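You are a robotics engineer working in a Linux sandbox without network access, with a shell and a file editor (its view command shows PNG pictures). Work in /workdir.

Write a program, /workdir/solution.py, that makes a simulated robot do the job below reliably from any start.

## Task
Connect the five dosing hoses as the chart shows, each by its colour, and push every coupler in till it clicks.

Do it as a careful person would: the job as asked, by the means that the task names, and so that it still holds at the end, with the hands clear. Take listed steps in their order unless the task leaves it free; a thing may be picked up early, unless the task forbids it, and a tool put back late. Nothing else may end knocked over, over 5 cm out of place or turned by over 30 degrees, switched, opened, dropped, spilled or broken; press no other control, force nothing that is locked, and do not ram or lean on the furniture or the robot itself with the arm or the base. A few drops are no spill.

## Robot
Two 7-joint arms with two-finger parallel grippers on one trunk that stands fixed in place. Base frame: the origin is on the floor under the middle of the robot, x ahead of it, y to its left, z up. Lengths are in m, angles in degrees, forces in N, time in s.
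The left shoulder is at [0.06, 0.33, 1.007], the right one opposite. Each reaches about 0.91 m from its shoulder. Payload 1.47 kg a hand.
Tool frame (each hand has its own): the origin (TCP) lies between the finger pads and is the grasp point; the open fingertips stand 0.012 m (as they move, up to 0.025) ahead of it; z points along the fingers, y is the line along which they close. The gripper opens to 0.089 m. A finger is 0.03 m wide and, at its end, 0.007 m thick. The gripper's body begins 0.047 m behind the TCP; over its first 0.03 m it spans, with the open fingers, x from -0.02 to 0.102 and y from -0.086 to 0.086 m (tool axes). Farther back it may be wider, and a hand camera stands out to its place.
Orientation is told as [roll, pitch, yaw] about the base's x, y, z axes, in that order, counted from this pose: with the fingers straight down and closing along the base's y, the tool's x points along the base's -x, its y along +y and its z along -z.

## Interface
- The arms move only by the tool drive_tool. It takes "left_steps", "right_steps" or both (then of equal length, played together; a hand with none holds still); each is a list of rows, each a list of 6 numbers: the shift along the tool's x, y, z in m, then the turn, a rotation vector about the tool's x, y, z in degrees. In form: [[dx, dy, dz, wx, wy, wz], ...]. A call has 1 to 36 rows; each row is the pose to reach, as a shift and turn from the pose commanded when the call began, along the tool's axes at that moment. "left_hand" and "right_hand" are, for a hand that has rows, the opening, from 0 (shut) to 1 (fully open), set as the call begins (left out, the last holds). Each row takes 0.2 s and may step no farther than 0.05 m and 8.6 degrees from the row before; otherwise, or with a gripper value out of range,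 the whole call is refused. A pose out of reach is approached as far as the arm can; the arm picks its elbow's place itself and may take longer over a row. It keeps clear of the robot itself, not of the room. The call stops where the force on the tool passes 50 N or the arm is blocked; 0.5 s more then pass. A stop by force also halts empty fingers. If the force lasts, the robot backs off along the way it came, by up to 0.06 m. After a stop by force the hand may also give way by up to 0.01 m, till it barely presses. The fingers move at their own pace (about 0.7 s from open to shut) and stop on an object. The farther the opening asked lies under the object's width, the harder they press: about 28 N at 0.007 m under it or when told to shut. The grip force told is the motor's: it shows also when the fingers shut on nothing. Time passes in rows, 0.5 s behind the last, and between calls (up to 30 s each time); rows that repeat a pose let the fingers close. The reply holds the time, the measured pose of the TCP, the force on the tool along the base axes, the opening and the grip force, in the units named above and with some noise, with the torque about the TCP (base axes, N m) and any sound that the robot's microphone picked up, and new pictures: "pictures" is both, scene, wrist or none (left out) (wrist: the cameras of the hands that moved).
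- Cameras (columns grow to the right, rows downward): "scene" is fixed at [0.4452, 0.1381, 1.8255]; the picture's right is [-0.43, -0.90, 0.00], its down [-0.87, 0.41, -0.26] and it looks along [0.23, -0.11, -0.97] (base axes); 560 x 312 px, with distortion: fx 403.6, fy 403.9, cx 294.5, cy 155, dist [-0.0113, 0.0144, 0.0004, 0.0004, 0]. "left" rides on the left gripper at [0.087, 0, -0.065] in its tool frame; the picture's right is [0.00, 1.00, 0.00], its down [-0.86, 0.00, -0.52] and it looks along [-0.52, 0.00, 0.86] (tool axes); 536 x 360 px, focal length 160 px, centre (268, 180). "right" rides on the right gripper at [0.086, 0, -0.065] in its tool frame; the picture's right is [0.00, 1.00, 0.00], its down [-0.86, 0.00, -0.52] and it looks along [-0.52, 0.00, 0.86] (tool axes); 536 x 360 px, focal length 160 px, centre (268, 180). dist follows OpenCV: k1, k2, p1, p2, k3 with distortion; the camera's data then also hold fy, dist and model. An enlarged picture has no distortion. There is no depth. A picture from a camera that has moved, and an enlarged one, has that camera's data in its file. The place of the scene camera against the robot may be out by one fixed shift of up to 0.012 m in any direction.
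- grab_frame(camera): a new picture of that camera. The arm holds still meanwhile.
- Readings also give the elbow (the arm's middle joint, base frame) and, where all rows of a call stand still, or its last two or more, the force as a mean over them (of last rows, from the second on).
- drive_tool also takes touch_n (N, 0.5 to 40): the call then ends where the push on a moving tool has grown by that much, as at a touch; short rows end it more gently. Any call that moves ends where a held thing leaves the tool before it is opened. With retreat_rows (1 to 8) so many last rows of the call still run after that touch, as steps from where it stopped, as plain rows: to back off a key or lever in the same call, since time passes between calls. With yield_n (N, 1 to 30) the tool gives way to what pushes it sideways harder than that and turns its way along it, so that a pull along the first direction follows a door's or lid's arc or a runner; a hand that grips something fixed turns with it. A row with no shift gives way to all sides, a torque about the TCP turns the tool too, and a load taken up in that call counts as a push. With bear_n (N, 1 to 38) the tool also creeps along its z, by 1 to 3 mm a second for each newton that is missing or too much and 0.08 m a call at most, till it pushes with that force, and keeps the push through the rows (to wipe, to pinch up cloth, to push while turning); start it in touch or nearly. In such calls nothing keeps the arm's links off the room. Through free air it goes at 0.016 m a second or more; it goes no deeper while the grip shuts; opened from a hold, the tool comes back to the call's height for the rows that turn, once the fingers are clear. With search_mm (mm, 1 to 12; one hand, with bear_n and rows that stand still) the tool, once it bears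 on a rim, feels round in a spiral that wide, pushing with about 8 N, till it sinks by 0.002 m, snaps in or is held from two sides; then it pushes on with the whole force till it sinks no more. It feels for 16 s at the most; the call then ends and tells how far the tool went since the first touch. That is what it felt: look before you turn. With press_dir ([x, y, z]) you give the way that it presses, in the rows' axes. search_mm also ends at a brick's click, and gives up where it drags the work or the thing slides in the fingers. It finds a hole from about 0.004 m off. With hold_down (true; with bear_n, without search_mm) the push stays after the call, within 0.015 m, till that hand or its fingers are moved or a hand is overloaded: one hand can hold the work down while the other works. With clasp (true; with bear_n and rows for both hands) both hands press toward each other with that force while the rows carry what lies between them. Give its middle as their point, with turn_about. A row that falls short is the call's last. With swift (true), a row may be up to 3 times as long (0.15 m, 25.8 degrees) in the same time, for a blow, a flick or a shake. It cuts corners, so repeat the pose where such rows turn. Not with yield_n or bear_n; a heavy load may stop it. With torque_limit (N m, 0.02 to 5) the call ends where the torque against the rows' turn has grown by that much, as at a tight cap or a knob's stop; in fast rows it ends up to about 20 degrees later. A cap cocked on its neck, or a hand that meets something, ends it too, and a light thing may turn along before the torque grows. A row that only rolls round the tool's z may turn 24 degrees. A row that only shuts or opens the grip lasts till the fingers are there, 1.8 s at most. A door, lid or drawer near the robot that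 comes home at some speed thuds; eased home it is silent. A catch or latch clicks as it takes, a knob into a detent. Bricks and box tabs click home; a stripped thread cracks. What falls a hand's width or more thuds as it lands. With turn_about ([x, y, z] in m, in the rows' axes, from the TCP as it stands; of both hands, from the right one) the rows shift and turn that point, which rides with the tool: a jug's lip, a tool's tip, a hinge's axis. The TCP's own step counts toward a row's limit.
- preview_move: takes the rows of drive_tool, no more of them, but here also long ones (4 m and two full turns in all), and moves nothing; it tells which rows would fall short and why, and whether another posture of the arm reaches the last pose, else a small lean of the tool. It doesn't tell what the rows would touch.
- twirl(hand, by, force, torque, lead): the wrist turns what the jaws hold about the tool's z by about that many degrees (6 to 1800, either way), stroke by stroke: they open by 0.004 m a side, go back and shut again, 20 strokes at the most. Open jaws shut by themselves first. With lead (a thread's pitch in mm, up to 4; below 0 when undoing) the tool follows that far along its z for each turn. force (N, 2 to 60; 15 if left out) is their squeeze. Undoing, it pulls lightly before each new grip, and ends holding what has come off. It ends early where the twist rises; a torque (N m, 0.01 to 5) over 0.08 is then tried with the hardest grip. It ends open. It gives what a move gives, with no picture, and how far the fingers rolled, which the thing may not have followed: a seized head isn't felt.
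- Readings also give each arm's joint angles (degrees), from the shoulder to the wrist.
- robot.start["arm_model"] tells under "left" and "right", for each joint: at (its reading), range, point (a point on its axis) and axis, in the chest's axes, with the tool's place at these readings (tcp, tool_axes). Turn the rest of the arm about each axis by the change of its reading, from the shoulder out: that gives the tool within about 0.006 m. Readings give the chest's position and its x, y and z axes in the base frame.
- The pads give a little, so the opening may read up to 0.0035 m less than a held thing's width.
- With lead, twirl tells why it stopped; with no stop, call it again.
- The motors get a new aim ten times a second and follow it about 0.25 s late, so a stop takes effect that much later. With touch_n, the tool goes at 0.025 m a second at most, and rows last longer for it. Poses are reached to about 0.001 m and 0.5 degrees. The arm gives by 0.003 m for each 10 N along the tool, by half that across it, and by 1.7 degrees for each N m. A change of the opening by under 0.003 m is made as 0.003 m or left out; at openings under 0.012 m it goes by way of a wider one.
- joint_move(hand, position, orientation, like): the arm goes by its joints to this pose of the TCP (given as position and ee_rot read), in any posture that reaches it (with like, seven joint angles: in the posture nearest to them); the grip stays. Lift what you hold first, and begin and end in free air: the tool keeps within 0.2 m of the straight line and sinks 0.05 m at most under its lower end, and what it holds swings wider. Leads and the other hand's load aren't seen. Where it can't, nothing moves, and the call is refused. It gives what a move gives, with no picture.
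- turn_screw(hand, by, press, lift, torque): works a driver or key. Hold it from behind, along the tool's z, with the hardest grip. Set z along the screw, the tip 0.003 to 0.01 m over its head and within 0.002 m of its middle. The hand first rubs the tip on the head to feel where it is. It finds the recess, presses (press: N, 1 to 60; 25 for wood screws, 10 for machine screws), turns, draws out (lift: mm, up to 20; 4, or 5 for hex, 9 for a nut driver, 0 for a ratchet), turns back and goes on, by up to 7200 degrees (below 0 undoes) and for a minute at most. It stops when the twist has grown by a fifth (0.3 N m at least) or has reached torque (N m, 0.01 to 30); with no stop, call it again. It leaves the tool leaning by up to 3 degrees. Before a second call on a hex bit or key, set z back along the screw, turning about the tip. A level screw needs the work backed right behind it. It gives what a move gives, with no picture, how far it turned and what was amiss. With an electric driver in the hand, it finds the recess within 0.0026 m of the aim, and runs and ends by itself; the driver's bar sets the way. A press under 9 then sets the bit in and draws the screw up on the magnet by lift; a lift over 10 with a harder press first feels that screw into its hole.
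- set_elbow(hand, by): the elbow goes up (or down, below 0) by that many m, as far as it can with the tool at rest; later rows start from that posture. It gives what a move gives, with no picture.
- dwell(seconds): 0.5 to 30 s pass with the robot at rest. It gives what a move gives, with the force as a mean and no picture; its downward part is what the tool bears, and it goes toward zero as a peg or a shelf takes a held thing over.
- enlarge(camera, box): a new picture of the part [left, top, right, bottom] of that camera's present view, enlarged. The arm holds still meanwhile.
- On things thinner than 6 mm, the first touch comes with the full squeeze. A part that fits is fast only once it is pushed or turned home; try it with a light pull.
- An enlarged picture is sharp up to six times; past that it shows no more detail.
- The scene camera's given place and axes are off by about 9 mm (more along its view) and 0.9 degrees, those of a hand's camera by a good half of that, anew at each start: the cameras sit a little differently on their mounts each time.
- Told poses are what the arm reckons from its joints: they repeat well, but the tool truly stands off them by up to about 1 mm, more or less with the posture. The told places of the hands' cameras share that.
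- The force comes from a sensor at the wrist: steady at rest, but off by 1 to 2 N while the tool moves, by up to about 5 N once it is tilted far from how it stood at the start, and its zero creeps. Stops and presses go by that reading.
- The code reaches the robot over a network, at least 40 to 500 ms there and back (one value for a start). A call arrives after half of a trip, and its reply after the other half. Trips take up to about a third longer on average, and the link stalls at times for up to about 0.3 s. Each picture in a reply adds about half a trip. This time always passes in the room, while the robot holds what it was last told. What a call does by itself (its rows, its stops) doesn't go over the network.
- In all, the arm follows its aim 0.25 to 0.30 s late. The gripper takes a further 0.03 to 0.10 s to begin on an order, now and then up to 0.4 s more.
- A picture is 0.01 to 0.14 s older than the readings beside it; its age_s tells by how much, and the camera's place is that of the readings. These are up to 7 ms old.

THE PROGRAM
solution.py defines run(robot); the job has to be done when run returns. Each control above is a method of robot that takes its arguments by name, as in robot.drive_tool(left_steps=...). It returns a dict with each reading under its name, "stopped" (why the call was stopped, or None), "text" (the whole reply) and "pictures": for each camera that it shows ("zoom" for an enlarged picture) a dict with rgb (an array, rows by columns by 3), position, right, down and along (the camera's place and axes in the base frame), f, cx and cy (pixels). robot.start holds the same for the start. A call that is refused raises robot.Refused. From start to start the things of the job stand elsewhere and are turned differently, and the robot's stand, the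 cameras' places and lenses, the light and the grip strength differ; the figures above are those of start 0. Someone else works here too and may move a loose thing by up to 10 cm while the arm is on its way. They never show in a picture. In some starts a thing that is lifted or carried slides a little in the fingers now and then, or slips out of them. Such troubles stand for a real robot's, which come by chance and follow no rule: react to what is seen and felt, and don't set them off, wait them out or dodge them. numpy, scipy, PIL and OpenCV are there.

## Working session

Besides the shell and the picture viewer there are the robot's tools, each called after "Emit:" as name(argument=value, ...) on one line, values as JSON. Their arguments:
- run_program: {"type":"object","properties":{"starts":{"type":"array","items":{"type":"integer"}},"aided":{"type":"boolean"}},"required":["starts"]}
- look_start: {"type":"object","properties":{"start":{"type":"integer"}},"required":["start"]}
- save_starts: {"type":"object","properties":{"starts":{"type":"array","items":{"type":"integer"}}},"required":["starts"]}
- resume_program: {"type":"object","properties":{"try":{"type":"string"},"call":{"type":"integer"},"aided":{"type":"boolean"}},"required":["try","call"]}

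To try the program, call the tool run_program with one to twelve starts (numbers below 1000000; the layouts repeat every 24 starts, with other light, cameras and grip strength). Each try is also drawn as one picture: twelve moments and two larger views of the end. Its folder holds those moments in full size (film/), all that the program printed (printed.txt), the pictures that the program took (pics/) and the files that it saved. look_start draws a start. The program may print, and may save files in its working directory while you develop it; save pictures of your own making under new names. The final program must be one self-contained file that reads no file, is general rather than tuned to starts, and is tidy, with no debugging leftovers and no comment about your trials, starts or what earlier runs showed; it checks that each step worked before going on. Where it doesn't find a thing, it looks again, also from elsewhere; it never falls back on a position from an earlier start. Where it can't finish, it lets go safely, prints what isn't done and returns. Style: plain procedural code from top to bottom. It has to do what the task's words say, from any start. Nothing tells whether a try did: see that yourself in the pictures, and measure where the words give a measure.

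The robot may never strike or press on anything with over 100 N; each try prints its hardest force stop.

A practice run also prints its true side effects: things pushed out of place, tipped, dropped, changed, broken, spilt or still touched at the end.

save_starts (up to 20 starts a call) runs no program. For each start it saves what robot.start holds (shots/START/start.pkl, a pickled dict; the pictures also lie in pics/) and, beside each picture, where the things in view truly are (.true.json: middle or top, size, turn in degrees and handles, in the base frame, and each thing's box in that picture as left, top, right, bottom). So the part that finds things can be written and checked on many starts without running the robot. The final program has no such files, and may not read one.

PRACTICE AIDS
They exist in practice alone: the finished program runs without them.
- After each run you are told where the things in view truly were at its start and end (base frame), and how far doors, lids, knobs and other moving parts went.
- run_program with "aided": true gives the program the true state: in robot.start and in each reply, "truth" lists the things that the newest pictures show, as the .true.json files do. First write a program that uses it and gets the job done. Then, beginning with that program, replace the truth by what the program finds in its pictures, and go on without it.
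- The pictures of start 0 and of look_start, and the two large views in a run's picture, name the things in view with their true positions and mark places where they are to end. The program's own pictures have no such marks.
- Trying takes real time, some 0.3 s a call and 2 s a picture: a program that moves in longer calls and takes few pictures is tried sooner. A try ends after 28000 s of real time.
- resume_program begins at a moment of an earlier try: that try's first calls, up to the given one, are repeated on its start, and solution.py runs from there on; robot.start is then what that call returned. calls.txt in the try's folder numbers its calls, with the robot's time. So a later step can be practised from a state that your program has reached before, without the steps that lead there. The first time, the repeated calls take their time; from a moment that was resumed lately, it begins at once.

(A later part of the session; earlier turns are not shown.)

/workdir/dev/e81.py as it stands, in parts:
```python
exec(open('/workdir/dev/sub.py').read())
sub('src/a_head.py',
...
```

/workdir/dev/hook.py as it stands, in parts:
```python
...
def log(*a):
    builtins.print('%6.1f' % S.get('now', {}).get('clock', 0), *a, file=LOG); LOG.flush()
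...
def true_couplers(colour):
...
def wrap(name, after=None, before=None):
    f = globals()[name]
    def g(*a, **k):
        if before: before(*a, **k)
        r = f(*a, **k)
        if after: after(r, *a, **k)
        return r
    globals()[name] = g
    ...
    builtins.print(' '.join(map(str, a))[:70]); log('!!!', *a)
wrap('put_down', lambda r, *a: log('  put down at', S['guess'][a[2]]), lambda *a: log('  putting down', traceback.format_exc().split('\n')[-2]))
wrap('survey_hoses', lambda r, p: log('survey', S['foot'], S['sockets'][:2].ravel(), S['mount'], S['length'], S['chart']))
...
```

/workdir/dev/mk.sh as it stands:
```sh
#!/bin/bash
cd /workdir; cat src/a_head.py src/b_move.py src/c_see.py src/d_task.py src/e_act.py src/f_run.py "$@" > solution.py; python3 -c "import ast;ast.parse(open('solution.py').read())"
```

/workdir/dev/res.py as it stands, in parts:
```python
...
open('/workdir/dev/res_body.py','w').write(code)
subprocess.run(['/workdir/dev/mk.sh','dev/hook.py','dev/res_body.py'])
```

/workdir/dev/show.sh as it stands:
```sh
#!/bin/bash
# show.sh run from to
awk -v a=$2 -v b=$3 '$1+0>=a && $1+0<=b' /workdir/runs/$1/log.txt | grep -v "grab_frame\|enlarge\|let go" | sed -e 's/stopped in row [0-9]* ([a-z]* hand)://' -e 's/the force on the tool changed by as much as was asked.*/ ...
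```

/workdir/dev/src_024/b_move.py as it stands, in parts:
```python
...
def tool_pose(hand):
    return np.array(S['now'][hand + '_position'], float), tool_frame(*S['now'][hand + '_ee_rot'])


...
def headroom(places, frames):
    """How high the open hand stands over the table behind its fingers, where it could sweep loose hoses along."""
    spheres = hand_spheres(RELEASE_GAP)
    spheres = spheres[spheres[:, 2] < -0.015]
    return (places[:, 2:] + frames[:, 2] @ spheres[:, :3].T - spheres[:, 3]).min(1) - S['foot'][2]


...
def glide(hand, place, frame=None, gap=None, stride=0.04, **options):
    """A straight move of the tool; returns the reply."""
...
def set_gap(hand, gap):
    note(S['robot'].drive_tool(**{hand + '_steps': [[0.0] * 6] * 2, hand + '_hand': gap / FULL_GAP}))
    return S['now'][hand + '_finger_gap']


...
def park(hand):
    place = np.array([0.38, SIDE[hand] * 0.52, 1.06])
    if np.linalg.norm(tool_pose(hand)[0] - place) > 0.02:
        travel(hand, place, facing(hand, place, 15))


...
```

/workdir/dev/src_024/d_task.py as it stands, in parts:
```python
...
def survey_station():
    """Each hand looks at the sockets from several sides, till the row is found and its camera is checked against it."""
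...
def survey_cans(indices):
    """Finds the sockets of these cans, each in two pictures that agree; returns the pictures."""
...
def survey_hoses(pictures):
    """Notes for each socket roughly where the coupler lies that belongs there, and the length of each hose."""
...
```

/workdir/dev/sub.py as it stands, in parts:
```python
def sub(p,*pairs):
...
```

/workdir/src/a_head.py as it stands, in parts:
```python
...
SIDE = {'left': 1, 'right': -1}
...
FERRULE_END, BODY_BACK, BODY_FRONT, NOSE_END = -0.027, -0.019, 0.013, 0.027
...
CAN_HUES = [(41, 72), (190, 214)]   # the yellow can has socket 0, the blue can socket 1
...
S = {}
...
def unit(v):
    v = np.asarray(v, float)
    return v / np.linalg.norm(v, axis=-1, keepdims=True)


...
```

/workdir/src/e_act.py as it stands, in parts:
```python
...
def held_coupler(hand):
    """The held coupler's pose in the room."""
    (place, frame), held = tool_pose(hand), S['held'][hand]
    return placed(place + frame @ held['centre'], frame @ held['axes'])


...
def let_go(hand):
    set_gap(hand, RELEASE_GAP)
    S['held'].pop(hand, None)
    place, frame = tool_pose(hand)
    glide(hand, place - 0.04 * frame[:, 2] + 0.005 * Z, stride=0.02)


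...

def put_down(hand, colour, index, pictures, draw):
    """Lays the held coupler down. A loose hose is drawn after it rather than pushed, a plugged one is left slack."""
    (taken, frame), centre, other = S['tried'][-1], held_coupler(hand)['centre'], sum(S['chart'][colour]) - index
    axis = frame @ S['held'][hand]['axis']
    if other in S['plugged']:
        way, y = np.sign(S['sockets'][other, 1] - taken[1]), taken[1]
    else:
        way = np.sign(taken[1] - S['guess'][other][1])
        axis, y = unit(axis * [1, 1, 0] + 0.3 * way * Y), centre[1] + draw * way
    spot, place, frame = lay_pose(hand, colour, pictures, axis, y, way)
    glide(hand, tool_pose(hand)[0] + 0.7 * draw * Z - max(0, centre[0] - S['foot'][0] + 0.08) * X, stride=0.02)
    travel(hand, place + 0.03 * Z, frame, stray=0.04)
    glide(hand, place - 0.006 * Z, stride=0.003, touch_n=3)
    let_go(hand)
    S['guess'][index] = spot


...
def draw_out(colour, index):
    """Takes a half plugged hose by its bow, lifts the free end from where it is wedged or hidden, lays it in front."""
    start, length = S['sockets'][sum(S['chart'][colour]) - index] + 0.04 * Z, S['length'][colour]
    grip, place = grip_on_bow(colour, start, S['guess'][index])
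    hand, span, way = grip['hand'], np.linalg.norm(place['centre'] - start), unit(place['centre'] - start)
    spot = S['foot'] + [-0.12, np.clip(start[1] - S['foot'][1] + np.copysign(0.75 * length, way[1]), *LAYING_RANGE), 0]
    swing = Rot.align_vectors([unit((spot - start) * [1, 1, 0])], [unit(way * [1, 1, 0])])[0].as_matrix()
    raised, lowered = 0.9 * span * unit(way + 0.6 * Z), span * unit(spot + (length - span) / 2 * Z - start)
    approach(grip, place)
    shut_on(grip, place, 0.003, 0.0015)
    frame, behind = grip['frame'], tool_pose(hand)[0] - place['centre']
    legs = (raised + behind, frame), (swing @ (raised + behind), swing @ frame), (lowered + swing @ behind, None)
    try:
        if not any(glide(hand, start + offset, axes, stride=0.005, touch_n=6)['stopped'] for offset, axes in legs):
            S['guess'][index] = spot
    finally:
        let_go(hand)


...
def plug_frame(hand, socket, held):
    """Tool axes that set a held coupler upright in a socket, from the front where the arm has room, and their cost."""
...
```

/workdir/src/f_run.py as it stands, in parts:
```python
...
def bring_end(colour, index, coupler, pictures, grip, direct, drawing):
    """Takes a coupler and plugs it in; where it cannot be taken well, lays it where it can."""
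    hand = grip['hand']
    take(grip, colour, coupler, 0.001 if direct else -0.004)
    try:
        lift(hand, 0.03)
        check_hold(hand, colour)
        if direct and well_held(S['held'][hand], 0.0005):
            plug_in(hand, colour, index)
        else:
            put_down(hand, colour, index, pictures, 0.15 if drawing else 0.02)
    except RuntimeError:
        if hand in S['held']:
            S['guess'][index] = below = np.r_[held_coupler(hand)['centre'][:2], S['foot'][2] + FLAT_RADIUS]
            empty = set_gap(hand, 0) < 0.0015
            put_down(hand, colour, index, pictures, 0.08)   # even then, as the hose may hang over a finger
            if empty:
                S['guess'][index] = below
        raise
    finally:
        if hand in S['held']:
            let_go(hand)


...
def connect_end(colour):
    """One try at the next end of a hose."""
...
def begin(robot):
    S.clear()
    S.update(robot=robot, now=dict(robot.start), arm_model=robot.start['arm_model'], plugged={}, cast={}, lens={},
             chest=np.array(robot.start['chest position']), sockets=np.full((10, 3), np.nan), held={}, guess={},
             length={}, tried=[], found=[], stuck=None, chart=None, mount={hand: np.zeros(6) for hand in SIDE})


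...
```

View /workdir/dev/o.png

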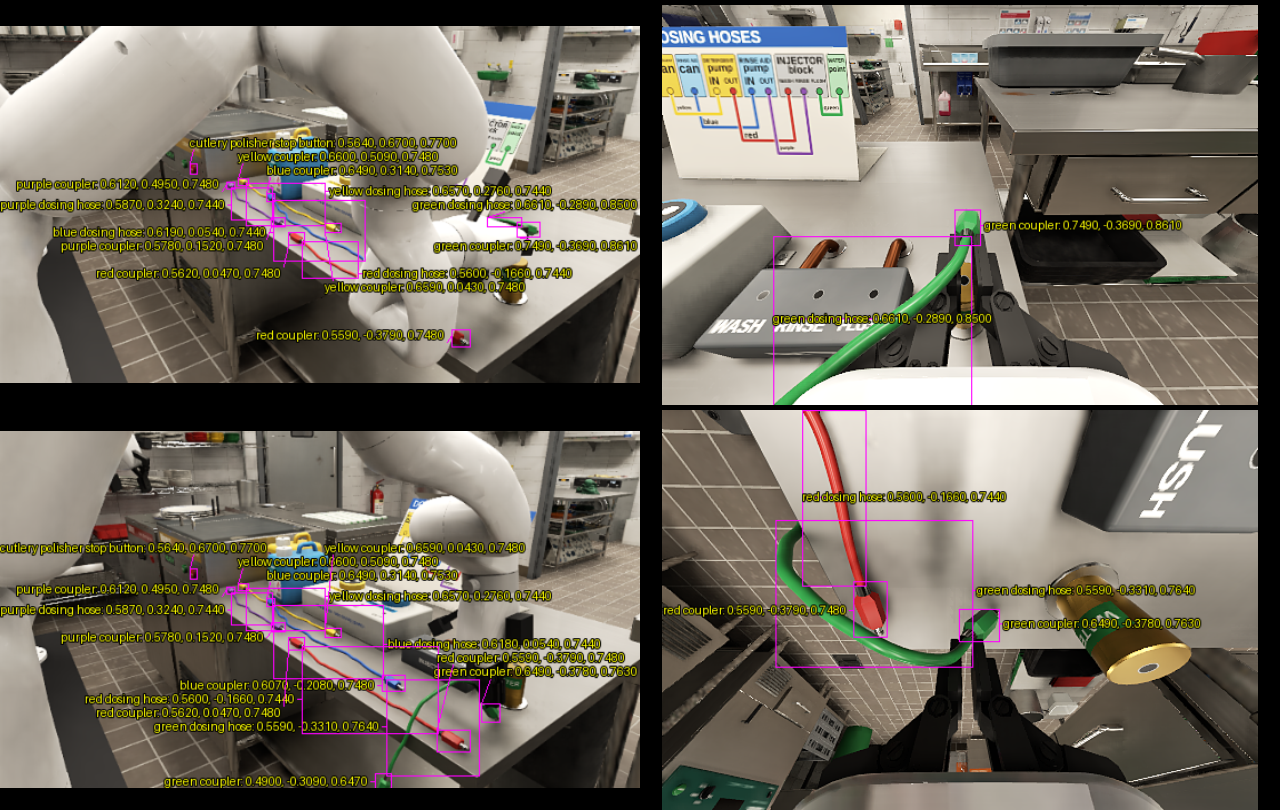

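```bash
cd /workdir && for s in 3 10 4 17 22 8; do grep -A3 'TEST DROP' runs/032_start$s/log.txt | grep -o "DROP.*)\|gap [0-9.]*" | paste -sd' ' | sed 's/DROP/\n/g'; done | grep . | awk '{print $1,$2,$3,$NF}' | paste -sd';'; dev/show.sh 032_start4 330 445 | grep -v 'grab\|spots' | cut -c1-210; dev/show.sh 032_start10 625 700 | grep -v 'grab\|spots' | cut -c1-170
```

```text
('green', 1, 'stop') 0.0184;('blue', 2, 'socket') 0.0188;('yellow', 2, 'socket') 0.0164;('yellow', 1, 'socket') 0.0172;('green', 1, 'stop') 0.0163;('yellow', 2, 'stop') 0.0;('blue', 2, 'stop') 0.0163;('purple', 2, 'socket') 0.0;('yellow', 2, 'socket') 0.0163;('yellow', 1, 'stop') 0.0;('yellow', 1, 'socket') 0.0159;('blue', 1, 'socket') 0.0166;('green', 2, 'socket') 0.0095;('yellow', 2, 'stop') 0.0164;('blue', 1, 'stop') 0.0;('red', 2, 'socket') 0.016;('yellow', 2, 'socket') 0.0;('blue', 1, 'stop') 0.0048;('yellow', 1, 'socket') 0.0;('blue', 2, 'stop') 0.0;('red', 2, 'socket') 0.0
 330.4 #185 joint l [0.4927, 0.4009, 0.966] [ -8 -23 -1 152 0 21 0] dq 0 F [-1.2, 1.4, -0.2] gap 0.0296 
 332.6 #186 joint l [0.5405, 0.4707, 0.9998] [-12 -10 -4 130 -1 38 1] dq 3 F [-0.6, 1.2, 0.2] gap 0.0296 
 334.8 #189 joint l [0.5097, 0.4101, 0.9904] [ -9 -22 -1 148 0 22 0] dq 0 F [-0.8, 1.5, 0.1] gap 0.0296 
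 337.4 #190 joint l [0.5401, 0.3505, 0.8617] [ -5 1 2 147 0 6 0] dq 2 F [-0.7, 1.5, 0.4] gap 0.0296 
 338.8 #193 joint l [0.534, 0.4203, 1.0035] [ -9 -18 -1 143 -2 23 1] dq 2 F [-0.7, 1.4, 0.2] gap 0.0296 
 341.8 #194 joint l [0.6013, 0.4907, 1.0008] [-12 2 -5 116 0 39 0] dq 4 F [-0.7, 1.3, -0.3] gap 0.0296 
 343.2 measure yellow [0.7115 0.4231 0.7568] [ 0.05 0.83 -0.55] edges 38 match 0.80 err [-0.5 0.1 -0.2] tilt 56/56
 343.2 leans left {8: 0.24, 10: 0.18, 16: 0.04, 22: 0.25, 28: 0.44}
 343.2 grip left [0.711 0.423 0.757] cost inf
 343.2 grip left [0.711 0.423 0.757] cost inf
 343.2 grip right [0.711 0.423 0.757] cost inf
 343.2 !!! yellow hose: the fingers have no room at the yellow coupler
 343.2 === END yellow [2, 8, 9] [[0.711, 0.423, 0.757], [0.567, -0.02, 0.748]]
 343.2 === DRAW yellow 0
 343.2 #197 joint l [0.5715, 0.4496, 1.0051] [-10 -11 -3 141 0 9 0] dq 0 F [-0.8, 1.8, 0.5] gap 0.0296 
 351.0 #198 joint l [0.5533, 0.4105, 0.9846] [ -5 -10 -4 156 0 -21 0] dq 2 F [-1.0, 2.2, 0.6] gap 0.0296 
 353.4 #199 drive l [0.5287, 0.3293, 0.9209] [ 0 23 0 162 0 -81 0] F [-1.1, 2.6, 1.1] gap 0.0296 
 356.0 #202 joint l [0.5694, 0.1692, 1.0402] [ 17 -13 1 142 1 3 0] dq 0 F [-0.9, 2.2, 0.9] gap 0.0296 
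 359.4 #205 joint l [0.6596, 0.2995, 1.1207] [ 8 3 -6 99 0 50 0] dq 5 F [-0.6, 1.2, 0.2] gap 0.0296 
 362.2 hose places 9 [[0.715, 0.364, 0.925], [0.716, 0.246, 0.896], [0.718, 0.231, 0.905], [0.72, 0.215, 0.91], [0.722, 0.18, 0.915], [0.724, 0.162, 0.917], [0.725, 0.142, 0.919], [0.742, 0.
 362.2 grip left [0.715 0.364 0.925] cost 0.33 depth 0.009 lean 0 z [ 0.78 0.04 -0.62]
 362.2 grip right [0.715 0.364 0.925] cost inf depth 0.009 lean -30 z [ 0.94 -0.22 0.27]
 362.2 #208 drive l {'left_hand': 0.26} [0.6595, 0.2995, 1.1206] [ 8 3 -6 99 0 50 0] F [-0.6, 1.3, 0.2] gap 0.0229 
 366.1 #209 joint l [0.6649, 0.3528, 0.9679] [ 8 9 -11 134 -1 -14 -69] dq 8 F [-0.8, 2.2, 0.4] gap 0.0229 
 368.6 #210 drive l [0.6879, 0.3535, 0.9503] [ 5 15 -8 130 -2 -16 -67] F [-0.9, 2.1, 0.4] gap 0.0229 
 369.8 #211 drive l {'touch_n': 3} [0.7055, 0.3544, 0.9359] [ 4 19 -7 126 -3 -16 -66] F [-1.0, 2.0, 0.4] gap 0.0229 
 372.2 #212 drive l {'left_hand': 0.0} [0.7058, 0.3545, 0.9359] [ 4 19 -7 126 -4 -16 -66] F [-1.0, 1.9, 0.6] gap 0.0 
 373.5 #213 drive l {'left_hand': 0.34} [0.7058, 0.3544, 0.936] [ 4 19 -7 126 -4 -16 -66] F [-0.9, 1.9, 0.7] gap 0.03 
 375.1 #214 drive l [0.6743, 0.3527, 0.9656] [ 7 11 -10 132 -2 -14 -68] F [-1.0, 2.1, 0.4] gap 0.03 
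 376.7 !!! yellow hose: the fingers missed it
 376.7 === END yellow [2, 8, 9] [[0.711, 0.423, 0.757], [0.567, -0.02, 0.748]]
 376.7 #215 joint l [0.6297, 0.2743, 1.0404] [ 8 0 -3 114 0 41 0] dq 2 F [-0.4, 1.2, 0.1] gap 0.03 
 379.0 #217 joint l [0.5593, 0.2539, 1.0403] [ 10 -12 -1 127 0 40 0] dq 1 F [-0.5, 0.9, 0.4] gap 0.03 
 380.8 #219 joint l [0.541, 0.3533, 0.8564] [ 4 2 -6 147 1 5 -1] dq 6 F [-0.4, 1.1, 0.1] gap 0.03 
 383.0 #222 joint l [0.5288, 0.3883, 0.9499] [ -2 -14 -5 148 1 14 -1] dq 0 F [-0.3, 1.3, 0.2] gap 0.03 
 385.1 #223 joint l [0.5411, 0.4234, 0.9963] [ -5 -15 -6 140 -1 24 0] dq 2 F [-0.5, 1.4, 0.1] gap 0.03 
 386.3 #224 joint l [0.6019, 0.4933, 1.0168] [ -8 2 -9 114 1 42 0] dq 8 F [-0.3, 0.9, 0.1] gap 0.03 
 387.8 measure yellow [0.7113 0.4232 0.7573] [ 0.05 0.83 -0.56] edges 38 match 0.81 err [-0.7 0.2 0.3] tilt 56/56
 387.8 grip left [0.711 0.423 0.757] cost inf
 387.8 grip right [0.711 0.423 0.757] cost inf
 387.8 !!! yellow hose: the fingers have no room at the yellow coupler
 387.8 === END yellow [2, 8, 9] [[0.711, 0.423, 0.757], [0.567, -0.02, 0.748]]
 387.8 === DRAW yellow 0
 387.8 #227 joint l [0.5535, 0.4114, 0.9923] [ -5 -12 -4 156 1 -19 0] dq 0 F [-0.9, 1.9, 0.5] gap 0.03 
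 394.7 #228 joint l [0.5417, 0.3704, 0.9565] [ -3 1 -1 163 0 -50 0] dq 0 F [-1.1, 2.1, 0.7] gap 0.03 
 396.3 #229 drive l [0.5286, 0.3292, 0.9202] [ -1 24 1 162 0 -82 0] F [-1.1, 2.3, 1.2] gap 0.03 
 398.1 #232 joint l [0.569, 0.1697, 1.0412] [ 20 -13 -3 142 -3 3 2] dq 2 F [-0.7, 1.8, 0.4] gap 0.03 
 401.6 #235 joint l [0.6601, 0.2997, 1.1202] [ 8 3 -5 99 0 50 0] dq 5 F [-0.2, 0.9, 0.1] gap 0.03 
 404.3 hose places 10 [[0.717, 0.243, 0.897], [0.719, 0.227, 0.906], [0.721, 0.207, 0.912], [0.722, 0.18, 0.916], [0.723, 0.163, 0.918], [0.725, 0.142, 0.92], [0.774, 0.031, 0.839], [0.752, 
 404.3 grip left [0.717 0.243 0.897] cost 1.76 depth 0.005 lean 0 z [ 0.09 -0.59 -0.8 ]
 404.3 grip right [0.717 0.243 0.897] cost inf depth -0.002 lean 20 z [ 0.43 -0.17 -0.89]
 404.3 #238 drive l {'left_hand': 0.26} [0.6594, 0.3001, 1.1198] [ 8 3 -5 99 0 50 0] F [-0.5, 1.3, 0.2] gap 0.0229 
 409.5 #239 joint l [0.7118, 0.277, 0.9589] [-13 36 9 75 34 71 -99] dq 1 F [0.1, 0.3, 0.7] gap 0.0229 
 412.4 #240 drive l [0.715, 0.2596, 0.9354] [ -12 37 9 77 34 67 -100] F [-0.2, 0.4, 1.1] gap 0.0229 
 413.6 #241 drive l {'touch_n': 3} [0.7173, 0.2465, 0.9183] [ -10 39 10 78 34 65 -100] F [0.0, 0.4, 0.8] gap 0.0229 
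 416.0 #242 drive l {'left_hand': 0.0} [0.7172, 0.2469, 0.9186] [ -10 39 10 78 34 65 -100] F [-0.1, 0.9, 1.8] gap 0.0052 
 417.6 #243 drive l {'touch_n': 6} [0.7202, 0.195, 0.9764] [ -6 36 10 73 33 68 -92] F [0.1, 0.6, 0.9] gap 0.0052 
 421.5 #244 drive l {'touch_n': 6} [0.6825, 0.189, 0.9751] [ -4 20 10 99 39 48 -83] F [-0.6, 1.0, 0.3] gap 0.0052 
 424.0 #245 drive l {'touch_n': 6} [0.6669, 0.2365, 0.891] [ -9 24 11 107 46 42 -97] F [-1.5, 1.6, 0.7] gap 0.0052 TOUCH
 429.2 #246 drive l {'left_hand': 0.34} [0.6673, 0.2352, 0.8918] [ -9 24 11 106 46 42 -97] F [-2.0, -0.2, 1.6] gap 0.0307 
 430.6 #247 drive l [0.657, 0.2576, 0.9278] [-11 19 9 107 44 47 -95] F [-0.1, 0.8, 0.7] gap 0.0303 
 432.4 drawn out [0.7113 0.4232 0.7573]
 432.4 #248 joint l [0.6293, 0.2742, 1.0405] [ 5 0 1 113 0 42 0] dq 0 F [-0.3, 1.3, 0.2] gap 0.0303 
 435.3 #250 joint l [0.5593, 0.2542, 1.0402] [ 6 -12 2 127 1 40 -1] dq 2 F [-0.4, 1.1, 0.6] gap 0.0303 
 437.1 #252 joint l [0.5419, 0.3532, 0.8571] [ 0 2 -3 147 1 5 -1] dq 3 F [-0.4, 1.1, 0.4] gap 0.0303 
 439.3 #255 joint l [0.5299, 0.3889, 0.9513] [ -2 -14 -5 148 -2 14 1] dq 2 F [-0.3, 1.4, 0.2] gap 0.0303 
 441.5 #256 joint l [0.5416, 0.4234, 0.9982] [ -8 -15 -3 141 -1 24 0] dq 1 F [-0.4, 1.6, 0.1] gap 0.0303 
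 442.8 #257 joint l [0.6016, 0.4937, 1.0169] [-10 2 -6 114 1 42 -1] dq 6 F [-0.2, 1.1, 0.2] gap 0.0303 
 444.5 #260 joint l [0.4279, 0.3406, 0.9332] [ -2 -34 0 164 0 25 0] dq 0 F [-0.3, 1.3, 0.2] gap 0.0303 
 626.0 push 25 True [ 1.2 -0.4 -14.4] [0.17, 0.05, -0.04]
 626.0 #404 drive r {'touch_n': 4.0} [0.7079, -0.1105, 0.8357] [ 32 59 -14 110 8 -66 10] F [-0.3, -0.9, 1.2] gap 0.0182 TOUCH
 627.6 holds 0.0 True
 627.6 #405 drive r {'right_hand': 0.34} [0.7069, -0.11, 0.8356] [ 32 58 -14 110 9 -66 10] F [-0.4, -0.6, 0.5] gap 0.03 
 628.8 #406 drive r [0.6694, -0.1202, 0.8479] [ 34 53 -14 120 9 -71 10] F [-0.4, -0.5, 0.5] gap 0.03 
 630.2 === END purple [0, 1, 2, 4, 5, 8, 9] [[0.614, 0.027, 0.749], [0.725, -0.341, 0.76]]
 630.2 #407 joint r [0.5551, -0.4112, 0.8598] [ -8 4 -1 143 0 7 0] dq 1 F [-0.1, -0.3, 0.5] gap 0.03 
 632.5 #410 joint r [0.6153, -0.2703, 0.9207] [ 0 7 6 125 -2 26 2] dq 5 F [-0.3, -0.6, 0.2] gap 0.03 
 634.1 measure purple [ 0.7143 -0.3459 0.7994] [ 0.04 -0.74 -0.67] edges 27 match 0.86 err [0.3 1.1 0.4] tilt 48/49
 634.1 leans left {28: 2.16}
 634.1 leans right {8: 1.95, 10: 1.17, 16: 0.08, 22: 0.29, 28: 0.5}
 634.1 grip left [ 0.714 -0.346 0.799] cost inf
 634.1 grip right [ 0.714 -0.346 0.799] cost inf
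 634.1 grip left [ 0.714 -0.346 0.799] cost inf
 634.1 grip right [ 0.714 -0.346 0.799] cost inf
 634.1 !!! purple hose: the fingers have no room at the purple coupler
 634.1 === END purple [0, 1, 2, 4, 5, 8, 9] [[0.614, 0.027, 0.749], [0.714, -0.346, 0.799]]
 634.1 === DRAW purple 7
 634.1 #413 joint r [0.5728, -0.2077, 0.9195] [ 11 4 2 151 0 -25 0] dq 0 F [-0.2, -0.5, 0.4] gap 0.03 
 641.3 #414 drive r [0.53, -0.1457, 0.9206] [ 16 26 6 155 1 -77 -2] F [-0.4, -0.8, 0.4] gap 0.03 
 643.3 #417 joint r [0.5709, -0.3056, 1.0401] [ 1 -18 2 146 4 3 -3] dq 3 F [-0.3, -0.5, 0.3] gap 0.03 
 645.9 #420 joint r [0.661, -0.1765, 1.1201] [10 7 5 94 -1 51 1] dq 4 F [-0.2, -0.6, 0.1] gap 0.03 
 648.8 hose places 12 [[0.713, -0.328, 0.82], [0.711, -0.309, 0.834], [0.708, -0.294, 0.846], [0.707, -0.277, 0.86], [0.709, -0.259, 0.876], [0.712, -0.241, 0.89], [0.713
 648.8 grip left [ 0.713 -0.328 0.82 ] cost inf depth -0.001 lean -10 z [ 0.87 0.43 -0.26]
 648.8 grip right [ 0.713 -0.328 0.82 ] cost 2.03 depth 0.007 lean 10 z [ 0.99 -0.08 -0.09]
 648.8 #423 drive r {'right_hand': 0.26} [0.661, -0.1764, 1.1201] [10 7 5 94 -1 51 1] F [-0.2, -0.6, 0.2] gap 0.0232 
 653.3 #424 joint r [0.6524, -0.2462, 0.9758] [ 11 8 -2 137 2 -18 -26] dq 5 F [-0.2, -0.6, 0.6] gap 0.0232 
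 655.5 #425 joint r [0.6491, -0.281, 0.9027] [ 9 27 -2 140 6 -53 -42] dq 1 F [-0.7, -0.7, 0.4] gap 0.0232 
 657.0 #426 drive r [0.6441, -0.3152, 0.8317] [ 13 57 -8 127 12 -86 -51] F [-0.8, -0.4, 0.9] gap 0.0232 
 659.0 #427 drive r [0.6727, -0.3173, 0.8284] [ 12 59 -8 120 13 -82 -51] F [-0.5, -0.5, 0.5] gap 0.0232 
 660.0 #428 drive r {'touch_n': 3} [0.6958, -0.3194, 0.8261] [ 12 60 -8 116 12 -79 -52] F [-0.6, -0.5, 0.4] gap 0.0232 
 662.2 #429 drive r {'right_hand': 0.0} [0.6958, -0.3197, 0.8259] [ 12 60 -8 116 12 -79 -52] F [-0.6, -0.7, 0.6] gap 0.0087 
 663.6 #430 drive r {'touch_n': 6} [0.6987, -0.2803, 0.9424] [ 17 40 -6 125 18 -69 -59] F [-0.7, -0.8, 0.3] gap 0.0087 
 669.2 #431 drive r {'touch_n': 6} [0.6297, -0.2528, 0.9428] [ 31 41 0 119 63 -75 -75] F [-0.5, -0.9, 0.6] gap 0.0087 
 672.9 #432 drive r {'touch_n': 6} [0.6147, -0.2826, 0.7913] [ 32 66 -5 114 58 -80 -56] F [-0.4, -0.7, 0.5] gap 0.0087 
 679.9 #433 drive r {'right_hand': 0.34} [0.6161, -0.284, 0.7947] [ 32 65 -5 114 58 -80 -56] F [0.7, -2.4, 5.8] gap 0.0296 
 681.2 #434 drive r [0.5804, -0.2637, 0.8007] [ 41 63 -8 120 65 -79 -52] F [-0.6, -0.8, 0.4] gap 0.03 
 682.6 drawn out [ 0.6106 -0.3266 0.7402]
 682.6 #435 joint r [0.4411, -0.3965, 0.9009] [-10 -24 0 163 0 15 -1] dq 0 F [-0.2, -0.6, 0.4] gap 0.03 
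 686.1 #438 joint r [0.5016, -0.2555, 0.9004] [ 9 -10 1 148 0 20 0] dq 0 F [0.0, -0.3, 0.3] gap 0.03 
 687.5 measure purple [ 0.6179 -0.3109 0.7605] [-0.41 -0.63 -0.66] edges 30 match 0.85 err [0.9 0.1 0.5] tilt 48/49
 687.5 leans left {28: 2.16}
 687.5 leans right {8: 1.95, 10: 1.17, 16: 0.08, 22: 0.29, 28: 0.5}
 687.5 grip left [ 0.618 -0.311 0.76 ] cost 2.41 depth 0.009 lean 28 z [ 0.61 -0.58 -0.54]
 687.5 grip right [ 0.618 -0.311 0.76 ] cost 0.31 depth 0.009 lean 16 z [ 0.59 0.03 -0.81]
 687.5 #441 drive r {'right_hand': 0.26} [0.5014, -0.2557, 0.9003] [ 9 -10 1 149 0 20 0] F [-0.1, -0.6, 0.2] gap 0.0232 
 690.6 #442 joint r [0.5833, -0.3072, 0.8197] [ 6 16 -5 145 -8 -17 -32] dq 6 F [-0.3, -0.9, 0.4] gap 0.0232 
 692.2 refit moved [ 0.1 0.6 -0. ] turned 1.0 edges 40 match 0.83 err [1. 0.7 0.5] tilt 48/49
 692.2 #444 drive r [0.5985, -0.3057, 0.797] [ 3 23 0 141 -2 -20 -38] F [-0.4, -0.4, 0.4] gap 0.0232 
 694.2 #445 drive r {'touch_n': 3} [0.6127, -0.3053, 0.7779] [ 3 28 -1 137 -1 -21 -38] F [-0.4, -0.5, 0.4] gap 0.0232 
 696.6 #446 drive r {'right_hand': 0.0} [0.6126, -0.3054, 0.778] [ 3 28 -1 137 -1 -21 -38] F [-0.3, -0.5, 0.8] gap 0.016 
 697.8 #447 drive r {'touch_n': 20} [0.6128, -0.3051, 0.8082] [ 3 22 -1 138 -2 -17 -38] F [-0.5, -0.6, 0.1] gap 0.016 
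 700.0 held [-0.0078 -0.0002 0.017 ] lean 16.8 moved [ 0.2 -0.2 -0.2] short 0.0038 edges 28 match 0.66 err [0. 0.4 0.8] tilt 48/48
 700.0 #449 joint r [0.6067, -0.2137, 0.839] [ 23 33 -2 141 22 -55 -14] dq 0 F [-0.6, -0.8, 0.3] gap 0.016 
```

```bash
cd /workdir && cat > dev/e82.py <<'E'
exec(open('/workdir/dev/sub.py').read())
sub('src/e_act.py',
("""    legs = (raised + behind, frame), (swing @ (raised + behind), swing @ frame), (lowered + swing @ behind, None)
    try:
        if not any(glide(hand, start + offset, axes, stride=0.005, touch_n=6)['stopped'] for offset, axes in legs):
            S['guess'][index] = spot
    finally:
        let_go(hand)
""", """    raised, lowered = raised + behind, lowered + swing @ behind
    lowered[2] += max(0, 0.03 - headroom((start + lowered)[None], (swing @ frame)[None])[0])
    S['guess'][index] = spot
    try:
        for offset, axes in (raised, frame), (swing @ raised, swing @ frame), (lowered, swing @ frame):
            if glide(hand, start + offset, axes, stride=0.005, touch_n=6)['stopped']:
                break
    finally:
        let_go(hand)
"""),
("def put_down(hand, colour, index, pictures, draw):", "def put_down(hand, colour, index, pictures, draw, unsure=False):"),
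("""centre[1] + draw * way
""", """centre[1] + draw * way
        if unsure and S.get('B'):
            axis = unit(held_coupler(hand)['axis'] - 1.2 * tool_pose(hand)[1][:, 2] * [1, 1, 0])
"""),
("0.7 * draw * Z", "(0.02 if unsure and S.get('B') else 0.7 * draw) * Z"))
sub('src/f_run.py', ("pictures, 0.08)", "pictures, 0.08, True)"))
sub('dev/hook.py', ("wrap('put_down', lambda r, *a:", "wrap('put_down', lambda r, *a, **k:"))
E
python3 dev/e82.py; cat > dev/drop2.py <<'E'


import random as _random
def set_nose(hand, socket):
    rng, held = S['rng'], S['held'][hand]
    where = 'stop'
    if rng.random() < 0.5:
        where = 'socket'
        frame, tip = plug_frame(hand, socket, held)[0], held['centre'] + NOSE_END * held['axis']
        glide(hand, socket - frame @ tip + [-0.005, 0, 0.012], frame, stride=0.02)
    set_gap(hand, 0.026)
    S['event'] = where, set_gap(hand, 0), round(float(socket[1] - S['foot'][1]), 2)
    raise RuntimeError('test drop')
def print(*a): log('!!!', *a)
def _run(robot):
    begin(robot)
    pictures = survey_station()
    survey_hoses(pictures + survey_cans(range(len(CAN_HUES))))
    rng = S['rng'] = _random.Random(int(1e5 * abs(S['mount']['left'][0])))
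    gone = set()
    for k in range(14):
        colour = rng.choice([c for c in ['green', 'green', 'purple', 'purple', 'red', 'blue', 'yellow'] if c not in gone])
        S['B'], S['event'] = rng.random() < 0.5, None
        for _ in range(2):
            try: connect_end(colour)
            except (RuntimeError, robot.Refused) as e: log('!!!', colour, e)
            if S['event']: break
        for h in SIDE: park(h)
        robot.grab_frame(camera='scene')
        T = [np.round(t['centre'], 3).tolist() for t in true_couplers(colour)]
        log('EVENT', 'B' if S['B'] else 'A', colour, S['event'], T)
        if len(T) < 2 or min(t[2] for t in T) < 0.5: gone.add(colour)
        if len(gone) > 2 or S['now']['clock'] > 900: break
KEEP = False
E
dev/mk.sh dev/hook.py dev/drop2.py
```

```text
(no output)
```

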